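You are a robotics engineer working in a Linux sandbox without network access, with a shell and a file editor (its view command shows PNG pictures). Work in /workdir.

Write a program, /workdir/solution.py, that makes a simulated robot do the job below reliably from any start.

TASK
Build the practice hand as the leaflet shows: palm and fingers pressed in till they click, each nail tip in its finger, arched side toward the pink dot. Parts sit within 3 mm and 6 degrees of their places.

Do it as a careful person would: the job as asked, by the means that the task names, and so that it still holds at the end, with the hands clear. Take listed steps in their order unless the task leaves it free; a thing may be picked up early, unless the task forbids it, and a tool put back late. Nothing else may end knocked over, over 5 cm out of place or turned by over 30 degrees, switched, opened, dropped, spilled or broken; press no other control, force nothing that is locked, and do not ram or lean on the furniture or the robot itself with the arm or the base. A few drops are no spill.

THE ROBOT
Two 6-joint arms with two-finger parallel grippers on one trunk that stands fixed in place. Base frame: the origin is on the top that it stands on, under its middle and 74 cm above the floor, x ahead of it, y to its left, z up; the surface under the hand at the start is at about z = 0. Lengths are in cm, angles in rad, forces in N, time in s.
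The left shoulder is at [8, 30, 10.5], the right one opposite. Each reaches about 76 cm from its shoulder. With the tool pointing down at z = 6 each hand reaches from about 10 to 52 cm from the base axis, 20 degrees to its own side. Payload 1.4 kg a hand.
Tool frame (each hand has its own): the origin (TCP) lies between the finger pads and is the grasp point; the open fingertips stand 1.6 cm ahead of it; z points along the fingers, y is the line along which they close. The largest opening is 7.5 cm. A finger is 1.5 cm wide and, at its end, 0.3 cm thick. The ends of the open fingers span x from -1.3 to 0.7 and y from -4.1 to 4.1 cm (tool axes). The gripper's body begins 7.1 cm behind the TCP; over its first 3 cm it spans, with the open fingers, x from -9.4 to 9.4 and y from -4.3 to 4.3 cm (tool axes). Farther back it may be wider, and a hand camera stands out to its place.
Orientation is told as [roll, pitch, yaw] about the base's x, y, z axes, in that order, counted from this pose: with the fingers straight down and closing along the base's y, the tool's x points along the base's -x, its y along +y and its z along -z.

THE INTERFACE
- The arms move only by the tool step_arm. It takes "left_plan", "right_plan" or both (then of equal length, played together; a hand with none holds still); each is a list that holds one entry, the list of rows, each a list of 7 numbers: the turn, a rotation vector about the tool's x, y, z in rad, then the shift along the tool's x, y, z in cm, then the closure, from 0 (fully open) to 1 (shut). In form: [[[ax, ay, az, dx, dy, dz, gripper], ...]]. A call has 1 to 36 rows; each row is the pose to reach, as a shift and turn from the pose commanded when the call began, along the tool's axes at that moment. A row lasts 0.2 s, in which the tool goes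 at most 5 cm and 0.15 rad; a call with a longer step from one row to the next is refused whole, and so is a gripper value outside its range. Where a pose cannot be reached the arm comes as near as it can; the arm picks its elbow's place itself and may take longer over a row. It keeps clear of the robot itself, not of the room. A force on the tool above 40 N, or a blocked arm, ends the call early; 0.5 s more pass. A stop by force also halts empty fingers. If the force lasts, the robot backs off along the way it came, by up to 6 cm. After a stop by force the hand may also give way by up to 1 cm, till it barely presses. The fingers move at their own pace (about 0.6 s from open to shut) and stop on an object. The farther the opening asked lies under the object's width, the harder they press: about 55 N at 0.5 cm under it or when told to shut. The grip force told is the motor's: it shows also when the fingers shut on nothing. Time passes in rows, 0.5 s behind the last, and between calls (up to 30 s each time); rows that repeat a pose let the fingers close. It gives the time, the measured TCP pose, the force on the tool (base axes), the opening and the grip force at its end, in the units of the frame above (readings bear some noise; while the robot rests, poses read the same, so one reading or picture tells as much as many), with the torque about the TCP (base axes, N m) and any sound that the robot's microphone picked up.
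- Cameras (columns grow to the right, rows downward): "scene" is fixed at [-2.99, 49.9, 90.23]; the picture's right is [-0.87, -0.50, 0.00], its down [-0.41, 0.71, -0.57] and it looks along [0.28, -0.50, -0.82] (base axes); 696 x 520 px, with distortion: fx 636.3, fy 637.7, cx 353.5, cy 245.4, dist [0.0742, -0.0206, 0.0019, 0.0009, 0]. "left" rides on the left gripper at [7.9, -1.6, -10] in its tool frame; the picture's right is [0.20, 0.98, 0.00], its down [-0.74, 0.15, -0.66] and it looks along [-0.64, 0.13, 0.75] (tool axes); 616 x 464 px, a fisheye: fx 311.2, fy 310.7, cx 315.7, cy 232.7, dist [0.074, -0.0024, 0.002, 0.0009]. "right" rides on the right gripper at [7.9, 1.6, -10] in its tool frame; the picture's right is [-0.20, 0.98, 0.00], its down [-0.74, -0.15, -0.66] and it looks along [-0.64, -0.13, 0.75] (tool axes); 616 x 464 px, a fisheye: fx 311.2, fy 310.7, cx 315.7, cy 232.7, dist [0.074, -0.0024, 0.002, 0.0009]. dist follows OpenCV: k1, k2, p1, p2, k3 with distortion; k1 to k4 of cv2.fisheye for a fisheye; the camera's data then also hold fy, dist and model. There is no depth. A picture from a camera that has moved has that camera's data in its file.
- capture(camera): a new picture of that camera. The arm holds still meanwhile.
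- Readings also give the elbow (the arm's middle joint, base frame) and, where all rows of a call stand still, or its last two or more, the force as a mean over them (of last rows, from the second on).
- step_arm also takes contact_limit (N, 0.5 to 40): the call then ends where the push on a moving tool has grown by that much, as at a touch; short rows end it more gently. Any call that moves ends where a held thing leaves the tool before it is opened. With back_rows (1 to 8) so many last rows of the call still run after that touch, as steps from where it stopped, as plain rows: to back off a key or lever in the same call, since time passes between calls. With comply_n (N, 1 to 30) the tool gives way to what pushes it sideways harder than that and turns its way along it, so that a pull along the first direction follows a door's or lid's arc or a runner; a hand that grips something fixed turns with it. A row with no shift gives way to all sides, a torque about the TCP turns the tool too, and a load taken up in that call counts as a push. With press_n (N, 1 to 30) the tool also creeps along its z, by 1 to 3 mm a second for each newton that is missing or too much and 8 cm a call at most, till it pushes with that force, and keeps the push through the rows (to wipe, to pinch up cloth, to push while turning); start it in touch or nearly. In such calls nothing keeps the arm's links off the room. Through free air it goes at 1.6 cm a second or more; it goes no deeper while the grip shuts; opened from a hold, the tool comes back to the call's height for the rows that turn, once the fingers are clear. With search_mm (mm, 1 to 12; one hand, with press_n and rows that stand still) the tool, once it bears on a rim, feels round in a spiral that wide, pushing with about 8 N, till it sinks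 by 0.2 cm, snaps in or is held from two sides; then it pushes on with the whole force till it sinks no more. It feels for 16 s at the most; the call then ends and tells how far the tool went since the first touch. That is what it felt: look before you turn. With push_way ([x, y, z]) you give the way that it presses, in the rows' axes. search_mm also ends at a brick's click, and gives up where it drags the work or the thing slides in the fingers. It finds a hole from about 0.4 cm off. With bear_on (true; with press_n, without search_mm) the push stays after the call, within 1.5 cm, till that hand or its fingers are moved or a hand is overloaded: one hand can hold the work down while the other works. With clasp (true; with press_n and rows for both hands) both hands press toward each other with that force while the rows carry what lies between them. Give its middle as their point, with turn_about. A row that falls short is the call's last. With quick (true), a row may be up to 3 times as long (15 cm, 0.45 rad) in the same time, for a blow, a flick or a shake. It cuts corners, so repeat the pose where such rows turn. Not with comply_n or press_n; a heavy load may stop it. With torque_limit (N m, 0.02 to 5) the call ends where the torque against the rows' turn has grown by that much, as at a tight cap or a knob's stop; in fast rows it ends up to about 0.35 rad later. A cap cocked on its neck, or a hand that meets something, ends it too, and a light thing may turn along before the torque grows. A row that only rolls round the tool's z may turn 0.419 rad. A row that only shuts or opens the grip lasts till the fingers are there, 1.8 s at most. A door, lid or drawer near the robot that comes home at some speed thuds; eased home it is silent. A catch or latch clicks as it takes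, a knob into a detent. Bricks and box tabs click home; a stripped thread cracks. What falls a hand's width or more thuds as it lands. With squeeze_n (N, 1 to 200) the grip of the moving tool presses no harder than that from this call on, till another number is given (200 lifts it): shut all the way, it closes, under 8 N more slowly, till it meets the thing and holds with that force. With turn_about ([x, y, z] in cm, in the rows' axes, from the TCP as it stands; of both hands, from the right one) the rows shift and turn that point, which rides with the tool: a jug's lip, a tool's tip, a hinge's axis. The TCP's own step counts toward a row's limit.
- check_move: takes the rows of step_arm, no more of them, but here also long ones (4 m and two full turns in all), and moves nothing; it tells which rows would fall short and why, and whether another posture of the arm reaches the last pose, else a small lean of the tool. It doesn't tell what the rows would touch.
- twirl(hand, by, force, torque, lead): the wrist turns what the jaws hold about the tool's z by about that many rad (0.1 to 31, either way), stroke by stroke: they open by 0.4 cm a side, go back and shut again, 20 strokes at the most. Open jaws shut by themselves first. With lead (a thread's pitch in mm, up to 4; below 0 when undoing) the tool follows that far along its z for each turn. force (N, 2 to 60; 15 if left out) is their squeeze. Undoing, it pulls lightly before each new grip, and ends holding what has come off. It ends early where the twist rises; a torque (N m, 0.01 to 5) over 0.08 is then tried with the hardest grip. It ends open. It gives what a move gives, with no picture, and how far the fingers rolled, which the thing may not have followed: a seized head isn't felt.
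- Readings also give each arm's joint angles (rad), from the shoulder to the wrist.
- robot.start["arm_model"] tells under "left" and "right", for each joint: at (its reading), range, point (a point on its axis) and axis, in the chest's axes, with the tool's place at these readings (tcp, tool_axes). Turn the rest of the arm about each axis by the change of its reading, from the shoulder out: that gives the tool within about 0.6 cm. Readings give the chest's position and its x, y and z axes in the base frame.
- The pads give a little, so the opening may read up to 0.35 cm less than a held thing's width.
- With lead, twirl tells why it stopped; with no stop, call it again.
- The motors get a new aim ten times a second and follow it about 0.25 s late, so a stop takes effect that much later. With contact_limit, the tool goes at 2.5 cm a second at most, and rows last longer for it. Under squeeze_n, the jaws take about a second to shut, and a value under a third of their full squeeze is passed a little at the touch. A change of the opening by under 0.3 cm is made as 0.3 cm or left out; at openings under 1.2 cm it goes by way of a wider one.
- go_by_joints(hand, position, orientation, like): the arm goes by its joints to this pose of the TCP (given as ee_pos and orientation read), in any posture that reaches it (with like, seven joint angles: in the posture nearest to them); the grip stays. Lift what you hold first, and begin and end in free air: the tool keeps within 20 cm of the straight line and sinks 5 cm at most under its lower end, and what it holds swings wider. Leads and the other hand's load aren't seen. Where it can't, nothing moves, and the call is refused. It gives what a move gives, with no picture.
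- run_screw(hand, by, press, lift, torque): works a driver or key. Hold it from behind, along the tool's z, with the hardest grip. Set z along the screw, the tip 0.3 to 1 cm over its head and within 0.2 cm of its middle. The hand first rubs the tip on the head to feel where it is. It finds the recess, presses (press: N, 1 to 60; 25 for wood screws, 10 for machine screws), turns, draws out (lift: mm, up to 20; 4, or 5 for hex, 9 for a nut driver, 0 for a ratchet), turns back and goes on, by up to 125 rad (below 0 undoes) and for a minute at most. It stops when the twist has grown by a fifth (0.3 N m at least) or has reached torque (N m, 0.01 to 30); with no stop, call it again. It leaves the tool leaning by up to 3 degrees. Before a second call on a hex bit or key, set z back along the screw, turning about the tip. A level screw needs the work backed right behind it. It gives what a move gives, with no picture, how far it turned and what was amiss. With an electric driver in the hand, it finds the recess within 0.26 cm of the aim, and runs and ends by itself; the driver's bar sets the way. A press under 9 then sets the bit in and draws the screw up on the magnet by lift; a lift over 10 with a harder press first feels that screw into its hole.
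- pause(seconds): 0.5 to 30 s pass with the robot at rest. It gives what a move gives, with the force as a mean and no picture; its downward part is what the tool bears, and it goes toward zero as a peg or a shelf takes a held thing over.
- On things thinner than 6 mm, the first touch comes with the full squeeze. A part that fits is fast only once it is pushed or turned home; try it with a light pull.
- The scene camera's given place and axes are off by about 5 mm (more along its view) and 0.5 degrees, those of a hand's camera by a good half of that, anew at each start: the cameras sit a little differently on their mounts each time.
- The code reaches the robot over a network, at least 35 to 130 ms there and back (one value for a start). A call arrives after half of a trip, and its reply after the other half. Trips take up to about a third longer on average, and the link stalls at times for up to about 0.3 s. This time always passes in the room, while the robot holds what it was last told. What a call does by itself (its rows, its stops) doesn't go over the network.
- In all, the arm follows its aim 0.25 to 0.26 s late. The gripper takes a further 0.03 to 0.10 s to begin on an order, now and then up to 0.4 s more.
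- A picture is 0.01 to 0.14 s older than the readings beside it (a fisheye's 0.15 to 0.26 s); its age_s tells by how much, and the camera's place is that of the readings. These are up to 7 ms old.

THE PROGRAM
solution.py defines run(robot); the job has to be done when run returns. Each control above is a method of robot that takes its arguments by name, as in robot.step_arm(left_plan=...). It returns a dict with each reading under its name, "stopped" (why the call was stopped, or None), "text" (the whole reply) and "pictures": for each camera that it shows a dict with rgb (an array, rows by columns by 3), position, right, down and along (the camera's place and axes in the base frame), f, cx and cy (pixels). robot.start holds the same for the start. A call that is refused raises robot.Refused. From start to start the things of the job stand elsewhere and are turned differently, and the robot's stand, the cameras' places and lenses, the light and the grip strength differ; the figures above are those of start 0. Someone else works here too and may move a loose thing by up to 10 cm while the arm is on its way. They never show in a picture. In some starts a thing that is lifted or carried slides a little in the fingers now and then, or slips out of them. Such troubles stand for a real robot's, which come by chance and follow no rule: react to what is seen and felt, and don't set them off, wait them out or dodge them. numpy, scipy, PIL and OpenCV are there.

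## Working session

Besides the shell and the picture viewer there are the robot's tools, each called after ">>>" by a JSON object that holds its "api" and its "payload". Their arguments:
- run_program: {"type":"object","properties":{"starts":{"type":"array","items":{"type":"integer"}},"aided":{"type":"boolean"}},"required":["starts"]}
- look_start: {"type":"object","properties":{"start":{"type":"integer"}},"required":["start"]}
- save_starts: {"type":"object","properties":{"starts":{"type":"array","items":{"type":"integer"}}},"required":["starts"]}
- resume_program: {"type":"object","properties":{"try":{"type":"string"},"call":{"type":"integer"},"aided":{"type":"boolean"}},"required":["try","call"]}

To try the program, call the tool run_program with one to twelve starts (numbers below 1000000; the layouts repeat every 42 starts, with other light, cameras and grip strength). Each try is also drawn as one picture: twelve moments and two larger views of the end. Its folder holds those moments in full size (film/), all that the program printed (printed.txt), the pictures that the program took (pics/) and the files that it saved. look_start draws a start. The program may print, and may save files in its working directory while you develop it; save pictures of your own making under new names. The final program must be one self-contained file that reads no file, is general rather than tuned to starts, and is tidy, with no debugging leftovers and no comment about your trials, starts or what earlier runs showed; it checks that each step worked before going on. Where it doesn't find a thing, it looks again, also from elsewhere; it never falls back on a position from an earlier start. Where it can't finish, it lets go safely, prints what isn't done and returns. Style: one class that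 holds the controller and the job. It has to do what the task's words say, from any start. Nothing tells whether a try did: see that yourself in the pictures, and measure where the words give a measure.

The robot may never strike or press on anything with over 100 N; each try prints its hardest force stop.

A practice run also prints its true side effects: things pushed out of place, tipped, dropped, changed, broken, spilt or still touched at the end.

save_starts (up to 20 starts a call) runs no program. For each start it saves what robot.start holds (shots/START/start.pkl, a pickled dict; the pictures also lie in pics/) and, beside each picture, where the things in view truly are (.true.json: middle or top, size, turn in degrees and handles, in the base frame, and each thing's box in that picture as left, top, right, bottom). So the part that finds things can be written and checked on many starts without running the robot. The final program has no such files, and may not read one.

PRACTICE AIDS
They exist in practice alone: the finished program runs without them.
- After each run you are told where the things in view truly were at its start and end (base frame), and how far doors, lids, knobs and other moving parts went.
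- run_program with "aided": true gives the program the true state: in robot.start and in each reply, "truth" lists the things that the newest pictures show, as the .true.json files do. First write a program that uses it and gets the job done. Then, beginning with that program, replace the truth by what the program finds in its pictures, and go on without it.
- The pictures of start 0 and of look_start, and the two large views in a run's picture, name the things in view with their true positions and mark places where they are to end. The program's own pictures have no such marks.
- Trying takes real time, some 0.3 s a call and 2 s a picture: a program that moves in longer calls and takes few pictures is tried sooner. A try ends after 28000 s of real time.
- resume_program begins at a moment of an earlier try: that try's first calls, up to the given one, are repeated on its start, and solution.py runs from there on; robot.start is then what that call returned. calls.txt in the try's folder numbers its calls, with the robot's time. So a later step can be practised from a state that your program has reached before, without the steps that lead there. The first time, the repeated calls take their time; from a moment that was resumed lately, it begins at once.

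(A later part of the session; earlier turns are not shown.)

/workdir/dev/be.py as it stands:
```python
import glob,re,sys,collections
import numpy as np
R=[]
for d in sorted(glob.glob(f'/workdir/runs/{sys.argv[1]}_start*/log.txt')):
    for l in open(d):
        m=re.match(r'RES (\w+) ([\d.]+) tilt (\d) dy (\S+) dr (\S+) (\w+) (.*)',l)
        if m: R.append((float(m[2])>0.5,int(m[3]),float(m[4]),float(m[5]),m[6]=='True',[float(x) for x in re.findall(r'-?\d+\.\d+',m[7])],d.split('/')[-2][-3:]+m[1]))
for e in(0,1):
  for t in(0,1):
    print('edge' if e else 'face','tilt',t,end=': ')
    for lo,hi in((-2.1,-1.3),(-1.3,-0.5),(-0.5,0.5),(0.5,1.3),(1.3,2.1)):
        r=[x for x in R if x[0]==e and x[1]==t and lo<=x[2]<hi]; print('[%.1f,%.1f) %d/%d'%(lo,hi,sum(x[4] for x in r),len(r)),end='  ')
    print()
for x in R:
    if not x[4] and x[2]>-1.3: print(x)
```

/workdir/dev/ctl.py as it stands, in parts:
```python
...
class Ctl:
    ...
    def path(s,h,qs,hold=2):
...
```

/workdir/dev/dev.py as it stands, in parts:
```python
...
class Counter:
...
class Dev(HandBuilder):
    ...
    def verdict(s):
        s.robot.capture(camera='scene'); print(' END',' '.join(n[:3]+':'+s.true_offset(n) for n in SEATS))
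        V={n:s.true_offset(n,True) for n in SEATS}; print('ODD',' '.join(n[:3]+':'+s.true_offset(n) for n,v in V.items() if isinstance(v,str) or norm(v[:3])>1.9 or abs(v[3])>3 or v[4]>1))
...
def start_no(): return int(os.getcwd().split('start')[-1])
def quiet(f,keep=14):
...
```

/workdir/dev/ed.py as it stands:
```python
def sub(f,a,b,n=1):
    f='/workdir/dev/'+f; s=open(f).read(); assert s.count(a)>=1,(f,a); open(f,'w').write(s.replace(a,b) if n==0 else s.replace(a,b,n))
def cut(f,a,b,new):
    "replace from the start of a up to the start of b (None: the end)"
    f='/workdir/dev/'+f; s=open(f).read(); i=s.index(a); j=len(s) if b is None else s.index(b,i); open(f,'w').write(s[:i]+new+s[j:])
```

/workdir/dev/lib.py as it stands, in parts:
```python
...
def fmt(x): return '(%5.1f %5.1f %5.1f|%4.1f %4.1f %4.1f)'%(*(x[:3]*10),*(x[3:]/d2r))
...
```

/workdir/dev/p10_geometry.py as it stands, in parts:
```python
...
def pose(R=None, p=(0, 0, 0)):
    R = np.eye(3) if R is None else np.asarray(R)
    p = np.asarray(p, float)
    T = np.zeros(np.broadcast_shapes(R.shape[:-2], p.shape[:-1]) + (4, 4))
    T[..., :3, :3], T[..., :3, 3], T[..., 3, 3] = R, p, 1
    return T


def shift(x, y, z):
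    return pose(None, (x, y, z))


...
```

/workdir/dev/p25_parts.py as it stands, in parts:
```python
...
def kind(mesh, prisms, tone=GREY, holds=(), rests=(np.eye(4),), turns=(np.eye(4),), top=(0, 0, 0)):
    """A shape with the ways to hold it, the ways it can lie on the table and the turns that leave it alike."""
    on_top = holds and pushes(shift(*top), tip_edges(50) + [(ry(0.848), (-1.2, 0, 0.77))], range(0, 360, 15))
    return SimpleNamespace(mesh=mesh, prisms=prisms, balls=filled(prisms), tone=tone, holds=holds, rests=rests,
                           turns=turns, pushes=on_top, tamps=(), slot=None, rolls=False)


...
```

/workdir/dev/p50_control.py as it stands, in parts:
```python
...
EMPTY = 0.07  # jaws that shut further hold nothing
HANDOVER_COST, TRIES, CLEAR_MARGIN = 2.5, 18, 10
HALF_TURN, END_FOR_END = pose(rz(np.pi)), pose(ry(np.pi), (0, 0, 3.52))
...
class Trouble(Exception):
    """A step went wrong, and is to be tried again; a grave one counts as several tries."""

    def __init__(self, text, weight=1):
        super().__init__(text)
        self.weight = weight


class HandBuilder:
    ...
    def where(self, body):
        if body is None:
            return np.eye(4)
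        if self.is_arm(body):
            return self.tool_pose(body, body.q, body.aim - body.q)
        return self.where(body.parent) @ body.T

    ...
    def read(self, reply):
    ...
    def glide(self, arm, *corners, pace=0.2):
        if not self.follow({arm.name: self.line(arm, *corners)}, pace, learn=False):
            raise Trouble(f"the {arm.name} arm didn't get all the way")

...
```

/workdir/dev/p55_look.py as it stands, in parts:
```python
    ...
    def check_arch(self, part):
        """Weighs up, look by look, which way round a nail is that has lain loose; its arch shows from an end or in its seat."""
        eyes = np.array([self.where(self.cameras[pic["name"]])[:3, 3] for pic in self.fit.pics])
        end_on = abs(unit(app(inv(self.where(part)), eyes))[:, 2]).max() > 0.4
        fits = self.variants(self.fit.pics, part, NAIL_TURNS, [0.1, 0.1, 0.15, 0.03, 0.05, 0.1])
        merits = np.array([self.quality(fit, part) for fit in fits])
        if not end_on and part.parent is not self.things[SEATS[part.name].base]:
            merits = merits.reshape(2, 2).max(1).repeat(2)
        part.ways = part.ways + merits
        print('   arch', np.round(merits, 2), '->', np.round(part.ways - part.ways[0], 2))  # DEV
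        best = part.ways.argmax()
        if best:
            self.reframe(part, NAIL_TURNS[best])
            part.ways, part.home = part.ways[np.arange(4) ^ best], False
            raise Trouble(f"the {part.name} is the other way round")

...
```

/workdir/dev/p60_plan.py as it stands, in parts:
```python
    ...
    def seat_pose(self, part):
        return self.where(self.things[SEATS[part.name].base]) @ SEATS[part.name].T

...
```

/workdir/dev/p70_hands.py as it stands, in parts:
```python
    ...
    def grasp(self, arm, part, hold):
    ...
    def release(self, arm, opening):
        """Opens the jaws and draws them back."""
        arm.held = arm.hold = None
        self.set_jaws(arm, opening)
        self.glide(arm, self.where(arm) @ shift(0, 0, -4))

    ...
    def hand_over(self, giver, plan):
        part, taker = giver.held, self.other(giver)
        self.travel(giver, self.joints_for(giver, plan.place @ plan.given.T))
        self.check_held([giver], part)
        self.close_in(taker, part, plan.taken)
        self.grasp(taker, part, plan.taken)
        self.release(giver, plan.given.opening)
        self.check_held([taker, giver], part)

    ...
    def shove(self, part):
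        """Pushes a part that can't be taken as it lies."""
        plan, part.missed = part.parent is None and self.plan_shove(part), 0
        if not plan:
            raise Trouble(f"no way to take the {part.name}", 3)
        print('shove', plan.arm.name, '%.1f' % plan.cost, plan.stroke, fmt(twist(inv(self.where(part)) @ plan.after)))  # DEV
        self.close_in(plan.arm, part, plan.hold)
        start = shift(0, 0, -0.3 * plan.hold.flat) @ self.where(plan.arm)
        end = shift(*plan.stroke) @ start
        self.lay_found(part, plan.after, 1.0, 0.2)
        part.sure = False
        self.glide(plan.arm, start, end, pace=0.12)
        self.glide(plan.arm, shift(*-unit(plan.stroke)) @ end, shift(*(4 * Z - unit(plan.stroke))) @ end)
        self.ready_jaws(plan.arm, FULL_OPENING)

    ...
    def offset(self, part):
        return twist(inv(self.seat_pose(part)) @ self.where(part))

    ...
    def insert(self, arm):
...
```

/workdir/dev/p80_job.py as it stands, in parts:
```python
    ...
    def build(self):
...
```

```bash
cd /workdir/runs; sed -n 124,300p 048_start219/log.txt | grep -v "close_in miss 2.2" | cut -c1-130 | tr -s ' ' | paste -sd'|' | fold -w 4000; echo; sed -n 104,141p 048_start210/log.txt | cut -c1-130 | tr -s ' ' | paste -sd'|'
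```

```text
 peck 0 miss ( -0.7 -0.1 0.8| 0.2 0.1 0.1) off ( -0.7 -2.5 4.8| 3.1 0.1 0.1)| peck 1 miss ( -0.6 -1.8 -0.2|-2.6 0.0 0.3) off ( -0.6 -0.6 -6.8| 0.3 -0.0 0.3)|RES yellow 0.32 tilt 1 dy -1.2 dr -2.4 True ( -0.6 -0.6 -6.8| 0.3 -0.0 0.3)| peck 0 miss ( 0.1 -1.0 0.9|-0.2 -0.1 0.2) off ( 0.1 -3.5 4.9| 2.6 -0.1 0.2)| peck 1 miss ( 0.5 0.0 0.3| 0.1 -0.2 -0.6) off ( 0.5 1.2 -6.2| 2.9 -0.1 -0.7)| down ( -1.2 0.4 -0.1| 0.1 -0.1 -0.2)|yellow nail: the yellow nail doesn't show in its place|yellow nail: the yellow nail doesn't show in its place| search 21 yello+2.2/75,2.2/75| search 22 yello-1.6/55,1.6/52| search 23 | search 24 yello+2.0/71,2.0/70| search 25 yello-1.7/57,1.7/57| search 26 | search 27 yello+2.3/74,2.3/73| search 28 yello+2.1/72,2.1/72| arch [0.73 0.74 0.48 0.43] -> [ 0. 0.02 -0.24 -0.3 ]|yellow nail: the yellow nail is the other way round| search 29 finge+2.4/80,2.1/68|pick yellow nail right 18.3 tool z [-0.208 -0.978 0. ] y [0. 0. 1.]| arch [0.78 0.78 0.58 0.58] -> [ 0. -0.02 -0.5 -0.45]| close_in miss 0 [ 0.187 0.091 -5.335]| close_in miss 0 [ 0.256 0.842 -5.171]| close_in miss 0 [ 0.227 -0.395 -5.371]| close_in miss 0 [ 0.143 -0.113 -5.323]| grasp width 3.42 3.52| arch [0.77 0.77 0.53 0.53] -> [ 0. -0.02 -0.75 -0.69]|held inf 16.0| arch [0.76 0.76 0.51 0.51] -> [ 0. -0.02 -1. -0.94]| arch [0.77 0.69 0.54 0.39] -> [ 0. -0.1 -1.23 -1.32]| close_in miss 0 [ 0.329 -0.68 -0.534]| grasp width 0.0 1.2|yellow nail: the jaws didn't close on the yellow nail|held inf 15.9| arch [0.76 0.76 0.52 0.52] -> [ 0. -0.1 -1.47 -1.57]| arch [0.78 0.64 0.55 0.53] -> [ 0. -0.23 -1.69 -1.81]| close_in miss 0 [ 0.501 0.502 -0.126]| grasp width 0.0 1.2|yellow nail: the jaws didn't close on the yellow nail|held inf 16.0| arch [0.74 0.74 0.55 0.55] -> [ 0. -0.23 -1.89 -2.01]| arch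 [0.71 0.7 0.49 0.57] -> [ 0. -0.25 -2.12 -2.16]| close_in miss 0 [ 0.294 -0.076 0.727]| grasp width 1.04 1.2| arch [0.74 0.61 0.47 0.33] -> [ 0. -0.38 -2.39 -2.57]|held inf 11.6| arch [0.7 0.46 0.42 0.19] -> [ 0. -0.61 -2.67 -3.07]| arch [0.71 0.58 0.56 0.46] -> [ 0. -0.74 -2.82 -3.33]| close_in miss 0 [-0.158 -0.028 -0.507]| ! 546 step_arm stopped in row 1 (left hand): the held thing left the tool; the commanded pose is now the measured one {'stop|yellow nail: the yellow nail slipped out of the left hand| search 30 | search 31 | search 32 | search 33 | search 34 | search 35 | search 36 | search 37 | ! 576 step_arm None {'heard': 'thud, thud'}| search 38 yello+1.9/63,1.9/63| search 39 yello+1.6/59,1.6/58| arch [0.71 0.71 0.56 0.56] -> [ 0. 0. -0.15 -0.15]|shove right 13.5 [-1.378 6.273 0. ] ( 25.6 0.6 -21.4| 2.0 -71.8 0.4)| arch [0.76 0.76 0.59 0.59] -> [ 0. 0. -0.32 -0.32]| close_in miss 0 [-0.089 -0.831 -2.947]| search 40 yello+1.9/66,1.9/64| arch [0.69 0.69 0.6 0.53] -> [ 0. 0. -0.09 -0.16]|yellow nail: the yellow nail is the other way round|shove right 11.9 [2.854 7.49 0. ] ( 48.0 0.2 -31.7| 0.3 -73.2 -0.0)| arch [0.74 0.72 0.47 0.5 ] -> [ 0. -0.02 -0.42 -0.32]| close_in miss 0 [-0.037 0.001 -0.122]| search 41 yello+1.8/69,1.8/69| arch [0.73 0.73 0.55 0.55] -> [ 0. 0. -0.18 -0.18]|shove right 26.7 [-0.499 -4.827 0. ] ( 4.9 0.0 30.1|-0.0 0.2 -0.0)| arch [0.73 0.69 0.54 0.54] -> [ 0. -0.04 -0.37 -0.37]| close_in miss 0 [-0.277 1.503 -2.264]| search 42 yello+2.0/74,2.0/74| arch [0.75 0.75 0.57 0.57] -> [ 0. 0. -0.18 -0.18]|shove right 13.7 [1.657 5.295 0. ] ( 8.9 0.1 -16.5| 0.3 -71.4 -0.1)| arch [0.54 0.59 0.3 0.42] -> [ 0. 0.05 -0.42 -0.3 ]|yellow nail: the yellow nail is the other way round|shove right 13.9 [-1.434 6.338 0. ] (-28.4 -0.2 -21.8|-0.5 70.5 0.0)| arch [0.77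 0.77 0.56 0.56] -> [ 0. -0.05 -0.56 -0.67]| close_in miss 0 [-0.832 -0.917 -4.886]| close_in miss 0 [ 0.841 -0.442 -4.471]| close_in miss 0 [-0.962 -0.073 -4.685]| close_in miss 0 [-0.354 0.497 -4.684]| search 43 yello+1.7/61,1.7/57| arch [0.73 0.7 0.6 0.57] -> [ 0. -0.03 -0.13 -0.16]|shove right 14.4 [-3.808 -2.126 0. ] ( 24.5 0.5 11.3| 1.5 -73.3 -0.1)| arch [0.74 0.73 0.62 0.56] -> [ 0. -0.04 -0.24 -0.3
3]| close_in miss 0 [-0.889 1.009 -2.641]| search 44 yello+2.1/69,2.1/69| arch [0.71 0.71 0.59 0.49] -> [ 0. -0. -0.12 -0.22]|pick yellow nail right 14.6 tool z [-0.208 0.978 0. ] y [ 0. 0. -1.]| arch [0.78 0.78 0.57 0.57] -> [ 0. -0. -0.33 -0.43]| close_in miss 0 [ 0.547 1.633 -3.976]| grasp width 3.42 3.52| arch [0.76 0.76 0.5 0.5 ] -> [ 0. -0. -0.59 -0.69]|held inf 12.4| arch [0.75 0.75 0.51 0.51] -> [ 0. -0. -0.83 -0.93]| arch [0.68 0.75 0.52 0.5 ] -> [ 0. 0.07 -0.99 -1.11]|yellow nail: the yellow nail is the other way round|== checkpoint yellow nail: call 688 t=1435| TRUE yellow nail -88,80,-46/-90/2 stand [26.0, 0.0] -90.0|END yellow nail False [24.4, -15.1, 0.2] 113.0 90 t 1480.5|pick teal nail right 3.8 tool z [ 0. 0.342 -0.94 ] y [-1. 0. 0.]| close_in miss 0 [ 0.969 -0.388 0.592]| grasp width 0.99 1.0| jam [414. 322.]|held 0.7 False| peck 0 miss ( 0.0 0.3 -0.5|-0.0 0.1 0.1) off ( -0.6 -1.6 3.4|-0.1 0.1 -0.3)| peck 1 miss ( -0.3 0.4 -0.4| 1.0 -0.2 0.1) off ( -0.3 1.5 -6.8| 1.0 -0.0 -0.3)|RES teal 1.00 tilt 0 dy 0.3 dr 1.0 True ( -0.3 1.5 -6.8| 1.0 -0.0 -0.3)| peck 0 miss ( -0.1 0.8 0.0|-0.0 -0.2 0.2) off ( -0.2 -1.7 4.6| 2.1 -0.1 -0.6)| peck 1 miss ( -2.6 11.1 5.8| 3.4 0.5 -0.1) off ( -1.7 6.6 1.3|-3.5 -2.5 -2.2)|RES teal 1.00 tilt 1 dy 0.3 dr 1.0 False ( -1.7 6.6 1.3|-3.5 -2.5 -2.2)| peck 0 miss ( -0.1 1.1 -0.1|-0.1 -0.3 0.0) off ( 0.3 -4.0 3.3|-9.8 -0.4 -0.3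)| peck 1 miss ( -0.2 5.8 5.0| 1.4 0.2 0.2) off ( 0.3 3.7 -0.6|-4.6 -2.0 -0.2)|RES teal 1.00 tilt 0 dy -0.9 dr -0.0 False ( 0.3 3.7 -0.6|-4.6 -2.0 -0.2)| peck 0 miss ( -0.4 0.9 0.0|-0.0 0.3 -0.1) off ( -0.0 -5.4 4.7|-10.5 1.4 1.0)| ! 756 step_arm stopped in row 17 (right hand): the held thing left the tool; the commanded pose is now the measured one {'st|teal nail: the teal nail slipped out of the right hand|teal nail: the teal nail doesn't show in its place| search 45 teal +1.8/70,1.8/70| search 46 | search 47 teal +1.8/71,1.8/71| search 48 | search 49 teal +1.9/73,1.9/71| search 50 | search 51 | search 52 teal +1.7/65,1.7/65| search 53 teal -1.5/57,1.5/57| search 54 teal +1.8/67,1.8/67| search 55 | search 56 teal +1.8/72,1.8/72| search 57 teal +1.6/61,1.6/62| arch [0.6 0.58 0.64 0.61] -> [ 0. -0.02 0.04 0.01]|teal nail: the teal nail is the other way round| search 58 finge+2.4/81,2.2/72|shove right 24.9 [1.215 4.619 0. ] ( -6.1 -1.1 28.6| 0.4 43.4 1.8)| arch [0.66 0.6 0.61 0.54] -> [ 0. -0.09 -0.09 -0.18]|Traceback (most recent call last):| File "/workdir/dev/dev.py", line 112, in quiet| try: f()| ~^^| File "solution.py", line 42, in <lambda>| def run(robot): quiet(lambda: job(robot),1)| ~~~^^^^^^^| File "solution.py", line 39, in job| s.mount(s.things[name])| ~~~~~~~^^^^^^^^^^^^^^^^| File "all", line 2464, in mount| self.advance(part)| ~~~~~~~~~~~~^^^^^^| File "all", line 2454, in advance| return self.shove(part)| ~~~~~~~~~~^^^^^^| File "all", line 2201, in shove| self.close_in(plan.arm, part, plan.hold)| ~~~~~~~~~~~~~^^^^^^^^^^^^^^^^^^^^^^^^^^^| File "all", line 2070, in close_in| if not self.peck(arm, np.array([tool(start), tool(back)]) @ shift(*trim), run):| ~~~~~~~~~^^^^^^^^^^^^^^^^^^^^^^^^^^^^^^^^^^^^^^^^^^^^^^^^^^^^^^^^^^^^^^

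yellow nail: the yellow nail slipped out of the right hand|yellow nail: the yellow nail doesn't show in its place| search 30 yello+2.1/74,2.1/70| search 31 yello+2.0/63,2.0/63| arch [0.72 0.66 0.51 0.52] -> [ 0. -0.06 -0.22 -0.2 ]| search 32 finge+2.4/80,0.9/6|shove right 6.6 [-3.241 9.774 0. ] (-35.2 -1.0 81.1|-0.4 28.4 0.2)| arch [0.61 0.6 0.51 0.46] -> [ 0. -0.07 -0.31 -0.36]| close_in miss 2.2 [ 0.274 -0.693 -0.158]| close_in miss 0 [-1.057 1.268 -0.944]| search 33 yello+2.1/71,2.0/71| arch [0.74 0.74 0.53 0.53] -> [ 0. 0. -0.22 -0.22]|shove right 6.9 [2.594 9.168 0. ] ( 31.8 -0.1 62.1| 0.1 74.1 0.1)| arch [0.72 0.72 0.58 0.58] -> [ 0. 0. -0.35 -0.35]| close_in miss 2.2 [ 0.172 0.347 -0.138]| close_in miss 0 [ 0.154 1.13 -2.231]| search 34 | search 35 yello+2.2/76,2.2/76| search 36 yello+1.9/67,1.9/67| arch [0.68 0.69 0.65 0.57] -> [ 0. 0. -0.04 -0.11]|yellow nail: the yellow nail is the other way round|shove right 20.0 [2.197 9.055 0. ] (-30.4 5.8 74.6| 6.8 46.2 -0.8)| arch [0.53 0.55 0.47 0.47] -> [ 0. 0.01 -0.18 -0.1 ]|yellow nail: the yellow nail is the other way round|shove right 9.2 [1.229 8.628 0. ] ( 20.9 -5.9 67.8|-3.9 -22.0 -0.7)| arch [0.57 0.57 0.51 0.5 ] -> [ 0. -0.01 -0.17 -0.26]| close_in miss 2.2 [-0.267 0.053 -0.375]| close_in miss 0 [-0.285 0.591 -2.107]| search 37 | search 38 yello-1.7/57,1.7/57| search 39 yello+1.9/72,1.9/72| search 40 yello+0.0/100| arch [0.56 0.5 0.51 0.42] -> [ 0. -0.06 -0.05 -0.14]|yellow nail: no way to take the yellow nail|yellow nail: no way to take the yellow nail|yellow nail: no way to take the yellow nail|yellow nail: no way to take the yellow nail|== checkpoint yellow nail: call 398 t=843
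```

```bash
cd /workdir/runs; for r in 033 035 037 038 039 040 045 047; do echo "== $r: $(ls -d ${r}_start* | wc -l) starts"; grep -H "slipped out" ${r}_start*/log.txt ${r}_start*/printed.txt 2>/dev/null | grep -v "printed.*" | cut -c1-110; done; echo; cat > ../dev/hs.py <<'E'
import glob,re,collections
C=collections.Counter()
for d in sorted(glob.glob('/workdir/runs/04[4-9]_start*/log.txt')):
    L=[l for l in open(d).read().splitlines() if not l.startswith('      look')]; nail=False; last=None
    for i,l in enumerate(L):
        if l.startswith('pick'): nail='nail' in l; last=None
        if nail and 'grasp width' in l:
            w=l.split()[3]; bad=any("didn't close" in x for x in L[i+1:i+3]); slip=any('slipped' in x for x in L[i+1:i+4])
            if last: C[last,w,'miss' if bad else 'slip' if slip else 'ok']+=1
            if not bad: last=w
        if nail and 'slipped' in l and 'close_in miss 0' in L[i-2]: C[last,'?','slip while taken']+=1
for k in sorted(C): print(k,C[k])
E
python ../dev/hs.py
```

```text
== 033: 8 starts
== 035: 4 starts
035_start92/log.txt:R A (60,) 6.55 [6.56 6.51] ( -2.5 -22.6   0.7|-4.9 -0.3 -26.6) the palm slipped out of the
== 037: 10 starts
== 038: 6 starts
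038_start107/log.txt:purple nail: the purple nail slipped out of the left hand
038_start107/log.txt:purple nail: the purple nail slipped out of the right hand
038_start97/log.txt:wrist piece: the wrist piece slipped out of the left hand
038_start97/log.txt:purple nail: the purple nail slipped out of the left hand
== 039: 2 starts
== 040: 8 starts
040_start164/log.txt:purple nail: the purple nail slipped out of the right hand
== 045: 10 starts
== 047: 12 starts
047_start226/log.txt:red nail: the red nail slipped out of the left hand
047_start226/log.txt:red nail: the red nail slipped out of the right hand

('0.32', '0.32', 'ok') 25
('0.32', '1.0', 'ok') 1
('1.0', '0.32', 'ok') 1
('1.2', '0.32', 'ok') 8
('1.2', '1.0', 'ok') 1
('1.2', '?', 'slip while taken') 1
('3.52', '0.32', 'ok') 1
('3.52', '1.2', 'miss') 2
('3.52', '1.2', 'ok') 15
('3.52', '1.2', 'slip') 1
```

```bash
cd /workdir/dev; cat > e.py <<'E'
from ed import *
sub('p70_hands.py','''        self.grasp(taker, part, plan.taken)
        self.release(giver''','''        giver.held = None  # it is no loss if the taker's jaws twist the part out of the giver's
        try:
            self.grasp(taker, part, plan.taken)
        finally:
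            giver.held = part if part.parent is giver else None
        self.release(giver''')
sub('p70_hands.py','''        if not plan:
            raise Trouble(f"no way to take''','''        if not plan:
            part.sure = False
            raise Trouble(f"no way to take''')
sub('p55_look.py','is the other way round")','is the other way round", 0.3)')
sub('p50_control.py','2.5, 18, 10','2.5, 24, 10')
sub('p50_control.py','a grave one counts as several tries.','its weight is the number of tries that it uses up.')
E
python e.py; cat > b_enter.py <<'E'
import sys; sys.path.insert(0,'/workdir/dev')
from dev import *
class Done(Exception): pass
class B(Dev):
    inject=None; benched=()
    def peck(s,arm,tools,run):
        if s.inject is not None:
            part=arm.held; F=tools@part.T
            if (inv(s.seat_pose(part))@F[1])[2,3]<SLOT_DEPTH-0.2:
                if s.struck: raise Done()
                s.struck=True; tools=F@s.inject@inv(part.T)
        return Dev.peck(s,arm,tools,run)
    def wriggle(s,arm,part):
        if s.inject is not None: raise Done()
        Dev.wriggle(s,arm,part)
    def enter(s,arm,part,eyes):
        place=SEATS[part.name]; r=np.random.default_rng(start_no()+len(part.name)*1000)
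        if 'nail' in part.name and part.name not in s.benched:
          s.benched+=(part.name,); s.snapping=False
          try:
            for k in range(8):
                tilt=(k+k//2)%2; place.tilt=0.05*tilt
                if k%2==0: dy,dr=r.uniform(-0.12,0.2),r.uniform(-0.03,0.03)
                s.inject,s.struck=pose(rx(dr),(0,dy,0)),False
                try: Dev.enter(s,arm,part,eyes); ok=True
                except Done: ok=False
                s.inject=None
                print('RES',part.name.split()[0],'%.2f'%arm.hold.width,'tilt',tilt,'dy %.1f dr %.1f'%(dy*10,dr/d2r),ok,fmt(s.offset(part)-SLOT_DEPTH*np.eye(6)[2]))
                s.glide(arm,shift(0,0,SLOT_DEPTH+0.6-s.offset(part)[2])@s.where(arm),pace=0.1)
                s.glide(arm,s.seat_pose(part)@shift(0,-0.5,SLOT_DEPTH+1.5)@inv(part.T))
          finally: s.inject=None; place.tilt=0.05; s.snapping=True
        Dev.enter(s,arm,part,eyes)
    def mount(s,part):
        if 'nail' in part.name and (len(part.name)+start_no())%2:
            for h in part.kind.holds: h.cost+=3.5*(h.width<0.5 and h.point[2]>2)*(part.name not in s.benched)
        Dev.mount(s,part)
def job(robot):
    s=B(Counter(robot)); s.build(); s.verdict()
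def run(robot): quiet(lambda: job(robot),6)
E
cp b_enter.py ../solution.py; python -c "import dev"
```

```text
(no output)
```

>>> {"api": "run_program", "payload": {"starts": [232,233,234,235,236,237,238,239,240,241], "aided": true}}

```text
start 232: the program ran to its end; ended at 3758 s after 1759 calls; force stops 0; side effects: none; picture: runs/049_start232/film.png
truly, at the start (base frame, cm): wrist cuff middle [47.4, -4.6, 0.5], turned -109.0 degrees; wrist piece middle [17.3, 31.3, 1.5], turned 109.0 degrees; palm middle [34.2, 16.0, 1.7], turned 134.0 degrees; long finger middle [31.8, -35.9, 5.3], turned -89.0 degrees; medium finger middle [31.7, -23.3, 4.8], turned -89.0 degrees; medium finger middle [31.8, -31.7, 4.8], turned -89.0 degrees; short finger middle [37.4, -42.7, 0.9], turned 26.0 degrees; thumb middle [11.8, 6.6, 0.9], turned 3.0 degrees; finger rack middle [31.7, -27.5, 0.9], turned -89.0 degrees; practice hand leaflet middle [60.3, -33.1, 13.3], turned -105.0 degrees; tip rack middle [21.3, -17.6, 0.7], turned -120.0 degrees; hand stand middle [31.0, 0.0, 3.8], turned -90.0 degrees
truly, at the end (base frame, cm): wrist cuff middle [31.1, 0.0, 1.9], turned -90.0 degrees; wrist piece middle [31.0, 0.0, 3.9], turned -90.0 degrees; yellow nail tip middle [30.8, 1.2, 21.1], turned -91.0 degrees; purple nail tip middle [30.8, 3.3, 20.0], turned -91.0 degrees; teal nail tip middle [30.7, -1.0, 20.0], turned -91.0 degrees; blue nail tip middle [30.7, -3.2, 18.5], turned -91.0 degrees; red nail tip middle [30.8, 7.1, 14.7], turned -91.0 degrees; palm middle [31.0, 1.3, 9.4], turned -90.0 degrees; long finger middle [31.0, 1.1, 16.9], turned -91.0 degrees; medium finger middle [31.1, 3.3, 16.4], turned -91.0 degrees; medium finger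 middle [31.0, -1.1, 16.4], turned -91.0 degrees; short finger middle [31.0, -3.3, 15.6], turned -91.0 degrees; thumb middle [31.1, 6.6, 11.8], turned -91.0 degrees; finger rack middle [33.8, -31.8, 0.9], turned -92.0 degrees; practice hand leaflet middle [60.3, -33.1, 13.3], turned -105.0 degrees; tip rack middle [22.3, -18.4, 0.7], turned -131.0 degrees
RES blue 1.00 tilt 1 dy 0.7 dr 1.1 True ( -0.4   1.0  -7.8| 3.4 -0.2 -0.0)
RES blue 1.00 tilt 1 dy 1.2 dr 1.5 True (  0.7   1.9  -6.7| 4.0  0.1  0.0)
blue nail: the blue nail slipped out of the right hand
blue nail: the blue nail doesn't show in its place
The hand is built.
ODD

start 233: the program ran to its end; ended at 3059 s after 1474 calls; force stops 0; side effects: none; picture: runs/049_start233/film.png
truly, at the start (base frame, cm): wrist cuff middle [41.9, 31.3, 0.5], turned -15.0 degrees; wrist piece middle [24.6, 18.8, 1.5], turned -26.0 degrees; yellow nail tip middle [25.4, 3.2, 2.2], turned -121.0 degrees; purple nail tip middle [18.5, -8.5, 2.2], turned -121.0 degrees; teal nail tip middle [23.7, 0.3, 2.2], turned -121.0 degrees; blue nail tip middle [20.3, -5.5, 2.2], turned -121.0 degrees; red nail tip middle [22.0, -2.6, 2.2], turned -121.0 degrees; palm middle [44.6, 45.2, 1.7], turned -112.0 degrees; long finger middle [40.8, -18.3, 5.3], turned -80.0 degrees; medium finger middle [38.7, -5.9, 4.8], turned -80.0 degrees; medium finger middle [40.1, -14.2, 4.8], turned -80.0 degrees; short finger middle [35.2, 7.0, 0.9], turned 89.0 degrees; thumb middle [31.8, -22.7, 0.9], turned -176.0 degrees; hand stand middle [36.0, 15.0, 3.8], turned -90.0 degrees; finger rack middle [39.4, -10.0, 0.9], turned -80.0 degrees; practice hand leaflet middle [64.5, -9.2, 13.3], turned -109.0 degrees
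truly, at the end (base frame, cm): wrist cuff middle [36.0, 15.1, 1.9], turned -90.0 degrees; wrist piece middle [36.0, 15.0, 3.9], turned -90.0 degrees; yellow nail tip middle [35.8, 16.1, 21.1], turned -90.0 degrees; purple nail tip middle [35.8, 18.4, 20.0], turned -89.0 degrees; teal nail tip middle [35.8, 13.9, 20.0], turned -91.0 degrees; blue nail tip middle [35.7, 11.8, 18.5], turned -90.0 degrees; red nail tip middle [35.8, 22.1, 14.7], turned -89.0 degrees; palm middle [36.0, 16.3, 9.4], turned -90.0 degrees; long finger middle [36.0, 16.1, 16.9], turned -90.0 degrees; medium finger middle [36.0, 18.3, 16.4], turned -89.0 degrees; medium finger middle [36.0, 13.9, 16.4], turned -91.0 degrees; short finger middle [36.0, 11.7, 15.6], turned -90.0 degrees; thumb middle [36.0, 21.6, 11.8], turned -89.0 degrees; hand stand middle [36.0, 15.0, 3.8], turned -90.0 degrees
RES blue 0.32 tilt 0 dy 1.7 dr -0.8 True ( -0.4  -0.1  -3.5|-1.3  0.9  0.4)
RES blue 0.32 tilt 0 dy 0.1 dr -0.9 True (  0.2  -0.3  -6.4|-1.6 -0.0  0.5)
RES blue 0.32 tilt 1 dy 0.1 dr -0.9 True (  0.1   0.2  -8.5| 1.6 -0.1  1.2)
blue nail: the blue nail doesn't go into its place
The hand is built.
ODD

start 234: the program ran to its end; ended at 2818 s after 1361 calls; force stops 0; side effects: none; picture: runs/049_start234/film.png
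truly, at the start (base frame, cm): wrist cuff middle [36.6, 7.6, 0.5], turned -15.0 degrees; wrist piece middle [28.1, 25.6, 1.5], turned 92.0 degrees; purple nail tip middle [23.7, -35.9, 2.2], turned -73.0 degrees; teal nail tip middle [20.7, -26.2, 2.2], turned -73.0 degrees; blue nail tip middle [22.7, -32.7, 2.2], turned -73.0 degrees; red nail tip middle [21.7, -29.4, 2.2], turned -73.0 degrees; palm middle [22.3, 5.7, 1.7], turned 0.0 degrees; long finger middle [46.8, -38.1, 5.3], turned -88.0 degrees; medium finger middle [46.4, -25.5, 4.8], turned -88.0 degrees; medium finger middle [46.7, -33.9, 4.8], turned -88.0 degrees; short finger middle [31.2, -45.1, 0.9], turned -36.0 degrees; thumb middle [35.0, -18.4, 0.9], turned 14.0 degrees; finger rack middle [46.5, -29.7, 0.9], turned -88.0 degrees; tip rack middle [21.7, -29.4, 0.7], turned -73.0 degrees; practice hand leaflet middle [64.5, -36.1, 13.3], turned -89.0 degrees; hand stand middle [36.0, -5.0, 3.8], turned -90.0 degrees
truly, at the end (base frame, cm): wrist cuff middle [36.0, -5.0, 1.9], turned -90.0 degrees; wrist piece middle [36.0, -5.0, 3.9], turned 90.0 degrees; yellow nail tip middle [35.8, -3.9, 21.1], turned -91.0 degrees; purple nail tip middle [35.8, -1.7, 20.0], turned -90.0 degrees; teal nail tip middle [35.8, -6.1, 20.0], turned -90.0 degrees; blue nail tip middle [35.8, -8.3, 18.5], turned -91.0 degrees; red nail tip middle [35.7, 2.1, 14.7], turned -89.0 degrees; palm middle [36.0, -3.7, 9.4], turned -90.0 degrees; long finger middle [36.0, -3.9, 16.9], turned -91.0 degrees; medium finger middle [36.0, -1.7, 16.4], turned -90.0 degrees; medium finger middle [36.0, -6.1, 16.4], turned -90.0 degrees; short finger middle [36.0, -8.3, 15.6], turned -91.0 degrees; thumb middle [36.0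, 1.5, 11.8], turned -89.0 degrees; tip rack middle [21.8, -29.5, 0.7], turned -72.0 degrees; finger rack middle [46.5, -29.7, 0.9], turned -88.0 degrees; practice hand leaflet middle [64.5, -36.1, 13.3], turned -89.0 degrees
RES blue 0.32 tilt 0 dy 1.6 dr -0.6 True (  0.1  -0.2  -6.7|-1.4 -0.3  0.4)
RES blue 0.32 tilt 1 dy 1.6 dr -0.6 True ( -0.0   0.2  -7.6| 1.5 -0.1  0.2)
RES blue 0.32 tilt 1 dy -0.2 dr 0.3 True ( -0.0   0.3  -6.8| 3.3 -0.4  0.7)
RES blue 0.32 tilt 0 dy -0.2 dr 0.3 True ( -0.3   0.1  -6.1| 0.2  0.2  0.3)
The hand is built.
ODD

start 235: the program ran to its end; ended at 2669 s after 1340 calls; force stops 0; side effects: none; picture: runs/049_start235/film.png
truly, at the start (base frame, cm): wrist cuff middle [16.5, 16.9, 0.5], turned 121.0 degrees; wrist piece middle [45.4, 19.6, 1.5], turned 5.0 degrees; palm middle [30.1, 39.6, 1.7], turned -15.0 degrees; long finger middle [39.7, -31.0, 5.3], turned -91.0 degrees; medium finger middle [40.0, -18.4, 4.8], turned -91.0 degrees; medium finger middle [39.8, -26.8, 4.8], turned -91.0 degrees; short finger middle [30.0, -30.9, 0.9], turned -21.0 degrees; thumb middle [33.4, -4.3, 0.9], turned -103.0 degrees; finger rack middle [39.9, -22.6, 0.9], turned -91.0 degrees; practice hand leaflet middle [63.9, -26.5, 13.3], turned -101.0 degrees; hand stand middle [36.0, 5.0, 3.8], turned -90.0 degrees; tip rack middle [18.3, -9.2, 0.7], turned -93.0 degrees
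truly, at the end (base frame, cm): wrist cuff middle [36.0, 5.0, 1.9], turned 89.0 degrees; wrist piece middle [36.0, 5.0, 3.9], turned -89.0 degrees; yellow nail tip middle [35.8, 6.1, 21.1], turned -91.0 degrees; purple nail tip middle [35.8, 8.3, 20.0], turned -91.0 degrees; teal nail tip middle [35.7, 3.9, 20.0], turned -91.0 degrees; blue nail tip middle [35.7, 1.7, 18.5], turned -91.0 degrees; red nail tip middle [35.8, 12.1, 14.7], turned -90.0 degrees; palm middle [36.0, 6.3, 9.4], turned -91.0 degrees; long finger middle [36.0, 6.1, 16.9], turned -91.0 degrees; medium finger middle [36.1, 8.3, 16.4], turned -91.0 degrees; medium finger middle [36.0, 3.9, 16.4], turned -91.0 degrees; short finger middle [36.0, 1.7, 15.6], turned -91.0 degrees; thumb middle [36.1, 11.5, 11.8], turned -90.0 degrees; finger rack middle [39.9, -22.6, 0.9], turned -91.0 degrees
RES blue 0.32 tilt 0 dy -1.2 dr -1.5 True ( -0.2  -0.4  -7.5|-1.9  0.1  0.2)
RES blue 0.32 tilt 1 dy -1.2 dr -1.5 True ( -0.0   0.1  -7.1| 1.6  0.5  0.5)
RES blue 0.32 tilt 1 dy 1.7 dr 0.3 True (  0.4   0.4  -6.8| 2.7  0.3  0.3)
RES blue 0.32 tilt 0 dy 1.7 dr 0.3 True ( -0.0   0.3  -6.5| 0.5  0.1  0.7)
The hand is built.
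ODD

start 236: the program ran to its end; ended at 4779 s after 1898 calls; force stops 1, the hardest at 47 N; side effects: none; picture: runs/049_start236/film.png
truly, at the start (base frame, cm): wrist cuff middle [41.9, 24.6, 0.5], turned 111.0 degrees; wrist piece middle [30.4, -5.8, 1.5], turned -25.0 degrees; yellow nail tip middle [22.2, -8.0, 2.2], turned -112.0 degrees; purple nail tip middle [17.2, -20.6, 2.2], turned -112.0 degrees; teal nail tip middle [21.0, -11.1, 2.2], turned -112.0 degrees; blue nail tip middle [18.5, -17.4, 2.2], turned -112.0 degrees; red nail tip middle [19.7, -14.3, 2.2], turned -112.0 degrees; palm middle [51.1, 12.1, 1.7], turned 32.0 degrees; long finger middle [43.7, -27.7, 5.3], turned -88.0 degrees; medium finger middle [43.4, -15.1, 4.8], turned -88.0 degrees; medium finger middle [43.6, -23.5, 4.8], turned -88.0 degrees; short finger middle [29.9, -29.0, 0.9], turned -26.0 degrees; thumb middle [49.8, -3.3, 0.9], turned 108.0 degrees; finger rack middle [43.5, -19.3, 0.9], turned -88.0 degrees; hand stand middle [36.0, 5.0, 3.8], turned -90.0 degrees; tip rack middle [19.7, -14.3, 0.7], turned -112.0 degrees
truly, at the end (base frame, cm): wrist cuff middle [36.1, 5.1, 1.9], turned 91.0 degrees; wrist piece middle [36.1, 5.1, 3.9], turned -88.0 degrees; yellow nail tip middle [22.2, -8.0, 2.2], turned -112.0 degrees; purple nail tip middle [17.2, -20.6, 2.2], turned -112.0 degrees; teal nail tip middle [21.0, -11.1, 2.2], turned -112.0 degrees; blue nail tip middle [18.5, -17.4, 2.2], turned -112.0 degrees; red nail tip middle [19.7, -14.3, 2.2], turned -112.0 degrees; palm middle [36.1, 6.4, 9.4], turned -89.0 degrees; long finger middle [36.1, 6.2, 16.9], turned -90.0 degrees; medium finger middle [27.8, -19.7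, 0.9], turned -158.0 degrees; short finger middle [29.9, -29.0, 0.9], turned -26.0 degrees; thumb middle [49.8, -3.3, 0.9], turned 108.0 degrees; finger rack middle [43.5, -19.3, 0.9], turned -88.0 degrees
index finger: no room for the left arm
index finger: no room for the left arm
ring finger: the ring finger isn't where it was
the index finger couldn't be put in its place
Not done: index finger, ring finger, thumb, short finger, red nail, purple nail, yellow nail, teal nail, blue 
ODD ind:-257,12,-154/108/90 rin:237,-83,-154/-68/90 thu:150,137,-109/-162/86 sho:308,-62,-147/64/90 red:265,-1

start 237: the program ran to its end; ended at 2740 s after 1365 calls; force stops 0; side effects: none; picture: runs/049_start237/film.png
truly, at the start (base frame, cm): wrist cuff middle [37.2, 24.9, 0.5], turned 23.0 degrees; wrist piece middle [17.1, 27.8, 1.5], turned 66.0 degrees; purple nail tip middle [24.7, -21.9, 2.2], turned -83.0 degrees; blue nail tip middle [24.3, -18.5, 2.2], turned -83.0 degrees; palm middle [15.6, 10.0, 1.7], turned -34.0 degrees; long finger middle [39.2, -25.8, 5.3], turned -94.0 degrees; medium finger middle [40.0, -13.2, 4.8], turned -94.0 degrees; medium finger middle [39.4, -21.6, 4.8], turned -94.0 degrees; short finger middle [30.9, -17.5, 0.9], turned -147.0 degrees; thumb middle [35.0, -2.9, 0.9], turned -103.0 degrees; finger rack middle [39.7, -17.4, 0.9], turned -94.0 degrees; practice hand leaflet middle [62.6, -23.4, 13.3], turned -85.0 degrees; hand stand middle [31.0, 10.0, 3.8], turned -90.0 degrees; tip rack middle [23.9, -15.2, 0.7], turned -83.0 degrees
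truly, at the end (base frame, cm): wrist cuff middle [31.0, 10.0, 1.9], turned -90.0 degrees; wrist piece middle [31.0, 10.0, 3.9], turned 90.0 degrees; yellow nail tip middle [30.7, 11.1, 21.1], turned -90.0 degrees; purple nail tip middle [30.7, 13.3, 20.0], turned -87.0 degrees; teal nail tip middle [30.7, 8.9, 20.0], turned -91.0 degrees; blue nail tip middle [30.7, 6.7, 18.5], turned -91.0 degrees; red nail tip middle [30.7, 17.1, 14.7], turned -89.0 degrees; palm middle [31.0, 11.3, 9.4], turned -90.0 degrees; long finger middle [31.0, 11.1, 16.9], turned -90.0 degrees; medium finger middle [31.0, 13.3, 16.4], turned -87.0 degrees; medium finger middle [31.0, 8.9, 16.4], turned -91.0 degrees; short finger middle [31.0, 6.7, 15.6], turned -91.0 degrees; thumb middle [31.0, 16.5, 11.8], turned -89.0 degrees; finger rack middle [39.8, -17.4, 0.9], turned -93.0 degrees; tip rack middle [24.0, -15.1, 0.7], turned -83.0 degrees
RES blue 0.32 tilt 0 dy -0.1 dr 0.5 True (  0.3   0.1  -7.0|-0.1 -0.4  0.3)
RES blue 0.32 tilt 1 dy -0.1 dr 0.5 True ( -0.1   0.3  -6.6| 3.1 -0.3  0.1)
RES blue 0.32 tilt 1 dy 1.4 dr -0.7 True ( -0.0   0.2  -7.3| 1.4  0.3  0.2)
RES blue 0.32 tilt 0 dy 1.4 dr -0.7 True ( -0.5  -0.2  -6.6|-1.4 -0.7  0.1)
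The hand is built.
ODD

start 238: the program ran to its end; ended at 3172 s after 1523 calls; force stops 0; side effects: none; picture: runs/049_start238/film.png
truly, at the start (base frame, cm): wrist cuff middle [34.8, 11.8, 0.5], turned -140.0 degrees; wrist piece middle [44.9, 18.1, 1.5], turned -97.0 degrees; yellow nail tip middle [14.8, -13.4, 2.2], turned -59.0 degrees; purple nail tip middle [21.8, -25.1, 2.2], turned -59.0 degrees; teal nail tip middle [16.6, -16.3, 2.2], turned -59.0 degrees; blue nail tip middle [20.1, -22.1, 2.2], turned -59.0 degrees; red nail tip middle [18.3, -19.2, 2.2], turned -59.0 degrees; palm middle [50.3, 0.6, 1.7], turned -170.0 degrees; long finger middle [42.1, -41.3, 5.3], turned -85.0 degrees; medium finger middle [40.9, -28.8, 4.8], turned -85.0 degrees; medium finger middle [41.7, -37.1, 4.8], turned -85.0 degrees; short finger middle [55.3, -32.7, 0.9], turned -48.0 degrees; thumb middle [51.5, -20.7, 0.9], turned -57.0 degrees; finger rack middle [41.3, -32.9, 0.9], turned -85.0 degrees; tip rack middle [18.3, -19.2, 0.7], turned -59.0 degrees; hand stand middle [36.0, -5.0, 3.8], turned -90.0 degrees
truly, at the end (base frame, cm): wrist cuff middle [36.1, -5.0, 1.9], turned -91.0 degrees; wrist piece middle [36.1, -5.0, 3.9], turned -89.0 degrees; yellow nail tip middle [35.8, -3.9, 21.1], turned -90.0 degrees; purple nail tip middle [35.8, -1.7, 20.0], turned -89.0 degrees; teal nail tip middle [35.8, -6.0, 20.0], turned -91.0 degrees; blue nail tip middle [35.7, -8.2, 18.5], turned -90.0 degrees; red nail tip middle [35.8, 2.1, 14.7], turned -89.0 degrees; palm middle [36.1, -3.7, 9.4], turned -90.0 degrees; long finger middle [36.1, -3.9, 16.9], turned -90.0 degrees; medium finger middle [36.1, -1.7, 16.4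], turned -89.0 degrees; medium finger middle [36.0, -6.1, 16.4], turned -91.0 degrees; short finger middle [36.0, -8.3, 15.6], turned -90.0 degrees; thumb middle [36.1, 1.6, 11.8], turned -89.0 degrees; finger rack middle [41.3, -32.9, 0.9], turned -85.0 degrees; tip rack middle [18.4, -19.3, 0.7], turned -61.0 degrees
RES blue 0.32 tilt 1 dy -0.2 dr 0.3 False ( -1.8   1.5  -1.8| 3.3  1.1 -0.2)
RES blue 0.32 tilt 1 dy 1.3 dr -1.3 False ( -1.6   1.4   1.2| 1.6  1.3 -0.5)
RES blue 0.32 tilt 0 dy 1.3 dr -1.3 False ( -0.8   0.5   2.3|-2.5  1.4 -0.1)
blue nail: the blue nail doesn't go into its place
The hand is built.
ODD

start 239: the program ran to its end; ended at 5557 s after 2541 calls; force stops 0; side effects: none; picture: runs/049_start239/film.png
truly, at the start (base frame, cm): wrist cuff middle [57.4, 27.7, 0.5], turned -34.0 degrees; wrist piece middle [36.1, 19.3, 1.5], turned -143.0 degrees; yellow nail tip middle [28.0, -9.0, 2.2], turned -121.0 degrees; teal nail tip middle [26.3, -12.0, 2.2], turned -121.0 degrees; red nail tip middle [24.6, -14.9, 2.2], turned -121.0 degrees; palm middle [32.5, 36.7, 1.7], turned -119.0 degrees; long finger middle [37.8, -27.0, 5.3], turned -92.0 degrees; medium finger middle [38.3, -14.5, 4.8], turned -92.0 degrees; medium finger middle [38.0, -22.8, 4.8], turned -92.0 degrees; short finger middle [47.7, -14.4, 0.9], turned -42.0 degrees; thumb middle [23.9, 2.7, 0.9], turned 18.0 degrees; finger rack middle [38.1, -18.7, 0.9], turned -92.0 degrees; tip rack middle [24.6, -14.9, 0.7], turned -121.0 degrees; hand stand middle [36.0, 5.0, 3.8], turned -90.0 degrees; practice hand leaflet middle [67.3, -27.4, 13.3], turned -97.0 degrees
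truly, at the end (base frame, cm): wrist cuff middle [36.0, 5.0, 1.9], turned -89.0 degrees; wrist piece middle [36.0, 5.0, 3.9], turned 91.0 degrees; yellow nail tip middle [35.8, 6.1, 21.1], turned -91.0 degrees; purple nail tip middle [35.8, 8.3, 20.0], turned -88.0 degrees; teal nail tip middle [27.7, -12.7, 1.5], turned -136.0 degrees; blue nail tip middle [35.7, 3.9, 20.0], turned 89.0 degrees; red nail tip middle [35.8, 12.1, 14.7], turned -89.0 degrees; palm middle [36.0, 6.3, 9.4], turned -90.0 degrees; long finger middle [36.0, 6.1, 16.9], turned -91.0 degrees; medium finger middle [36.1, 8.3, 16.4], turned -88.0 degrees; medium finger middle [36.0, 3.9, 16.4], turned -91.0 degrees; short finger middle [36.0, 1.7, 15.6], turned -91.0 degrees; thumb middle [36.1, 11.5, 11.8], turned -89.0 degrees; finger rack middle [38.1, -18.6, 0.9], turned -92.0 degrees; tip rack middle [24.8, -14.5, 0.7], turned -121.0 degrees
blue nail: the blue nail isn't where it was
blue nail: the blue nail wasn't found
blue nail: the blue nail wasn't found
the blue nail couldn't be put in its place
Not done: blue nail
ODD tea:166,-80,-184/-46/90 blu:-22,0,16/179/0

start 240: the program ran to its end; ended at 2741 s after 1241 calls; force stops 0; side effects: none; picture: runs/049_start240/film.png
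truly, at the start (base frame, cm): wrist cuff middle [17.3, -14.4, 0.5], turned -34.0 degrees; wrist piece middle [28.8, 21.6, 1.5], turned 170.0 degrees; yellow nail tip middle [30.9, -13.3, 2.2], turned -95.0 degrees; purple nail tip middle [29.7, -26.9, 2.2], turned -95.0 degrees; teal nail tip middle [30.6, -16.7, 2.2], turned -95.0 degrees; blue nail tip middle [30.0, -23.5, 2.2], turned -95.0 degrees; red nail tip middle [30.3, -20.1, 2.2], turned -95.0 degrees; palm middle [16.6, 3.6, 1.7], turned -127.0 degrees; long finger middle [43.0, -32.4, 5.3], turned -90.0 degrees; medium finger middle [43.0, -19.8, 4.8], turned -90.0 degrees; medium finger middle [43.0, -28.2, 4.8], turned -90.0 degrees; short finger middle [18.4, -21.8, 0.9], turned 130.0 degrees; thumb middle [32.9, -36.5, 0.9], turned 131.0 degrees; finger rack middle [43.0, -24.0, 0.9], turned -90.0 degrees; tip rack middle [30.3, -20.1, 0.7], turned -95.0 degrees; practice hand leaflet middle [60.6, -23.7, 13.3], turned -86.0 degrees
truly, at the end (base frame, cm): wrist cuff middle [36.1, 0.0, 1.9], turned 89.0 degrees; wrist piece middle [36.1, 0.0, 3.9], turned 91.0 degrees; yellow nail tip middle [35.8, 1.1, 21.1], turned -90.0 degrees; purple nail tip middle [35.8, 3.4, 20.0], turned -91.0 degrees; teal nail tip middle [35.8, -1.1, 20.0], turned -90.0 degrees; blue nail tip middle [35.8, -3.2, 18.5], turned -90.0 degrees; red nail tip middle [35.8, 7.1, 14.7], turned -90.0 degrees; palm middle [36.1, 1.3, 9.4], turned -90.0 degrees; long finger middle [36.1, 1.1, 16.9], turned -90.0 degrees; medium finger middle [36.1, 3.3, 16.4], turned -91.0 degrees; medium finger middle [36.1, -1.1, 16.4], turned -90.0 degrees; short finger middle [36.1, -3.3, 15.6], turned -90.0 degrees; thumb middle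 [36.1, 6.6, 11.8], turned -90.0 degrees; finger rack middle [43.0, -24.0, 0.9], turned -90.0 degrees; tip rack middle [30.4, -20.1, 0.7], turned -95.0 degrees; practice hand leaflet middle [60.6, -23.7, 13.3], turned -86.0 degrees
RES blue 0.32 tilt 0 dy -0.6 dr -0.8 True (  0.3  -0.3  -6.1|-1.2  0.0  0.0)
RES blue 0.32 tilt 1 dy -0.6 dr -0.8 True ( -0.2  -0.2  -7.7| 1.0 -0.1  0.1)
RES blue 0.32 tilt 1 dy 1.2 dr 1.1 False (  0.9   0.9   0.4| 4.1  0.1  0.1)
RES blue 0.32 tilt 0 dy 1.2 dr 1.1 True (  0.2  -0.1  -6.2| 0.7  0.2  0.1)
The hand is built.
ODD

start 241: the program ran to its end; ended at 2502 s after 1333 calls; force stops 0; side effects: none; picture: runs/049_start241/film.png
truly, at the start (base frame, cm): wrist cuff middle [42.2, 13.1, 0.5], turned 74.0 degrees; wrist piece middle [54.1, 14.4, 1.5], turned -149.0 degrees; yellow nail tip middle [28.9, -9.7, 2.2], turned -98.0 degrees; purple nail tip middle [27.0, -23.2, 2.2], turned -98.0 degrees; teal nail tip middle [28.4, -13.1, 2.2], turned -98.0 degrees; blue nail tip middle [27.4, -19.8, 2.2], turned -98.0 degrees; red nail tip middle [27.9, -16.4, 2.2], turned -98.0 degrees; palm middle [30.5, 21.6, 1.7], turned 177.0 degrees; long finger middle [35.3, -22.2, 5.3], turned -94.0 degrees; medium finger middle [36.2, -9.7, 4.8], turned -94.0 degrees; medium finger middle [35.6, -18.0, 4.8], turned -94.0 degrees; short finger middle [11.9, -12.6, 0.9], turned -85.0 degrees; thumb middle [45.2, 2.4, 0.9], turned 156.0 degrees; practice hand leaflet middle [54.5, -31.0, 13.3], turned -93.0 degrees; finger rack middle [35.9, -13.8, 0.9], turned -94.0 degrees; tip rack middle [27.9, -16.4, 0.7], turned -98.0 degrees
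truly, at the end (base frame, cm): wrist cuff middle [31.0, 5.0, 1.9], turned 90.0 degrees; wrist piece middle [31.0, 5.0, 3.9], turned 91.0 degrees; yellow nail tip middle [30.8, 6.1, 21.1], turned -90.0 degrees; purple nail tip middle [30.8, 8.3, 20.0], turned -90.0 degrees; teal nail tip middle [30.8, 3.9, 20.0], turned -90.0 degrees; blue nail tip middle [30.7, 1.7, 18.5], turned -91.0 degrees; red nail tip middle [30.8, 12.1, 14.7], turned -90.0 degrees; palm middle [31.0, 6.3, 9.4], turned -90.0 degrees; long finger middle [31.0, 6.1, 16.9], turned -90.0 degrees; medium finger middle [31.0, 8.3, 16.4], turned -90.0 degrees; medium finger middle [31.0, 3.9, 16.4], turned -90.0 degrees; short finger middle [31.0, 1.7, 15.6], turned -91.0 degrees; thumb middle [31.0, 11.6, 11.8], turned -90.0 degrees; practice hand leaflet middle [54.5, -31.0, 13.3], turned -93.0 degrees; tip rack middle [28.0, -16.2, 0.7], turned -98.0 degrees
RES blue 0.32 tilt 0 dy 0.9 dr 0.4 True ( -0.5   0.2  -6.3|-0.0 -0.1  0.2)
RES blue 0.32 tilt 1 dy 0.9 dr 0.4 False (  0.0   1.0   0.4| 3.3  1.3  0.0)
RES blue 0.32 tilt 1 dy 1.0 dr -1.0 True (  0.4   0.3  -7.6| 1.7 -0.5  0.4)
RES blue 0.32 tilt 0 dy 1.0 dr -1.0 True ( -0.2  -0.2  -6.7|-1.8  0.0  0.2)
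The hand is built.
ODD
```

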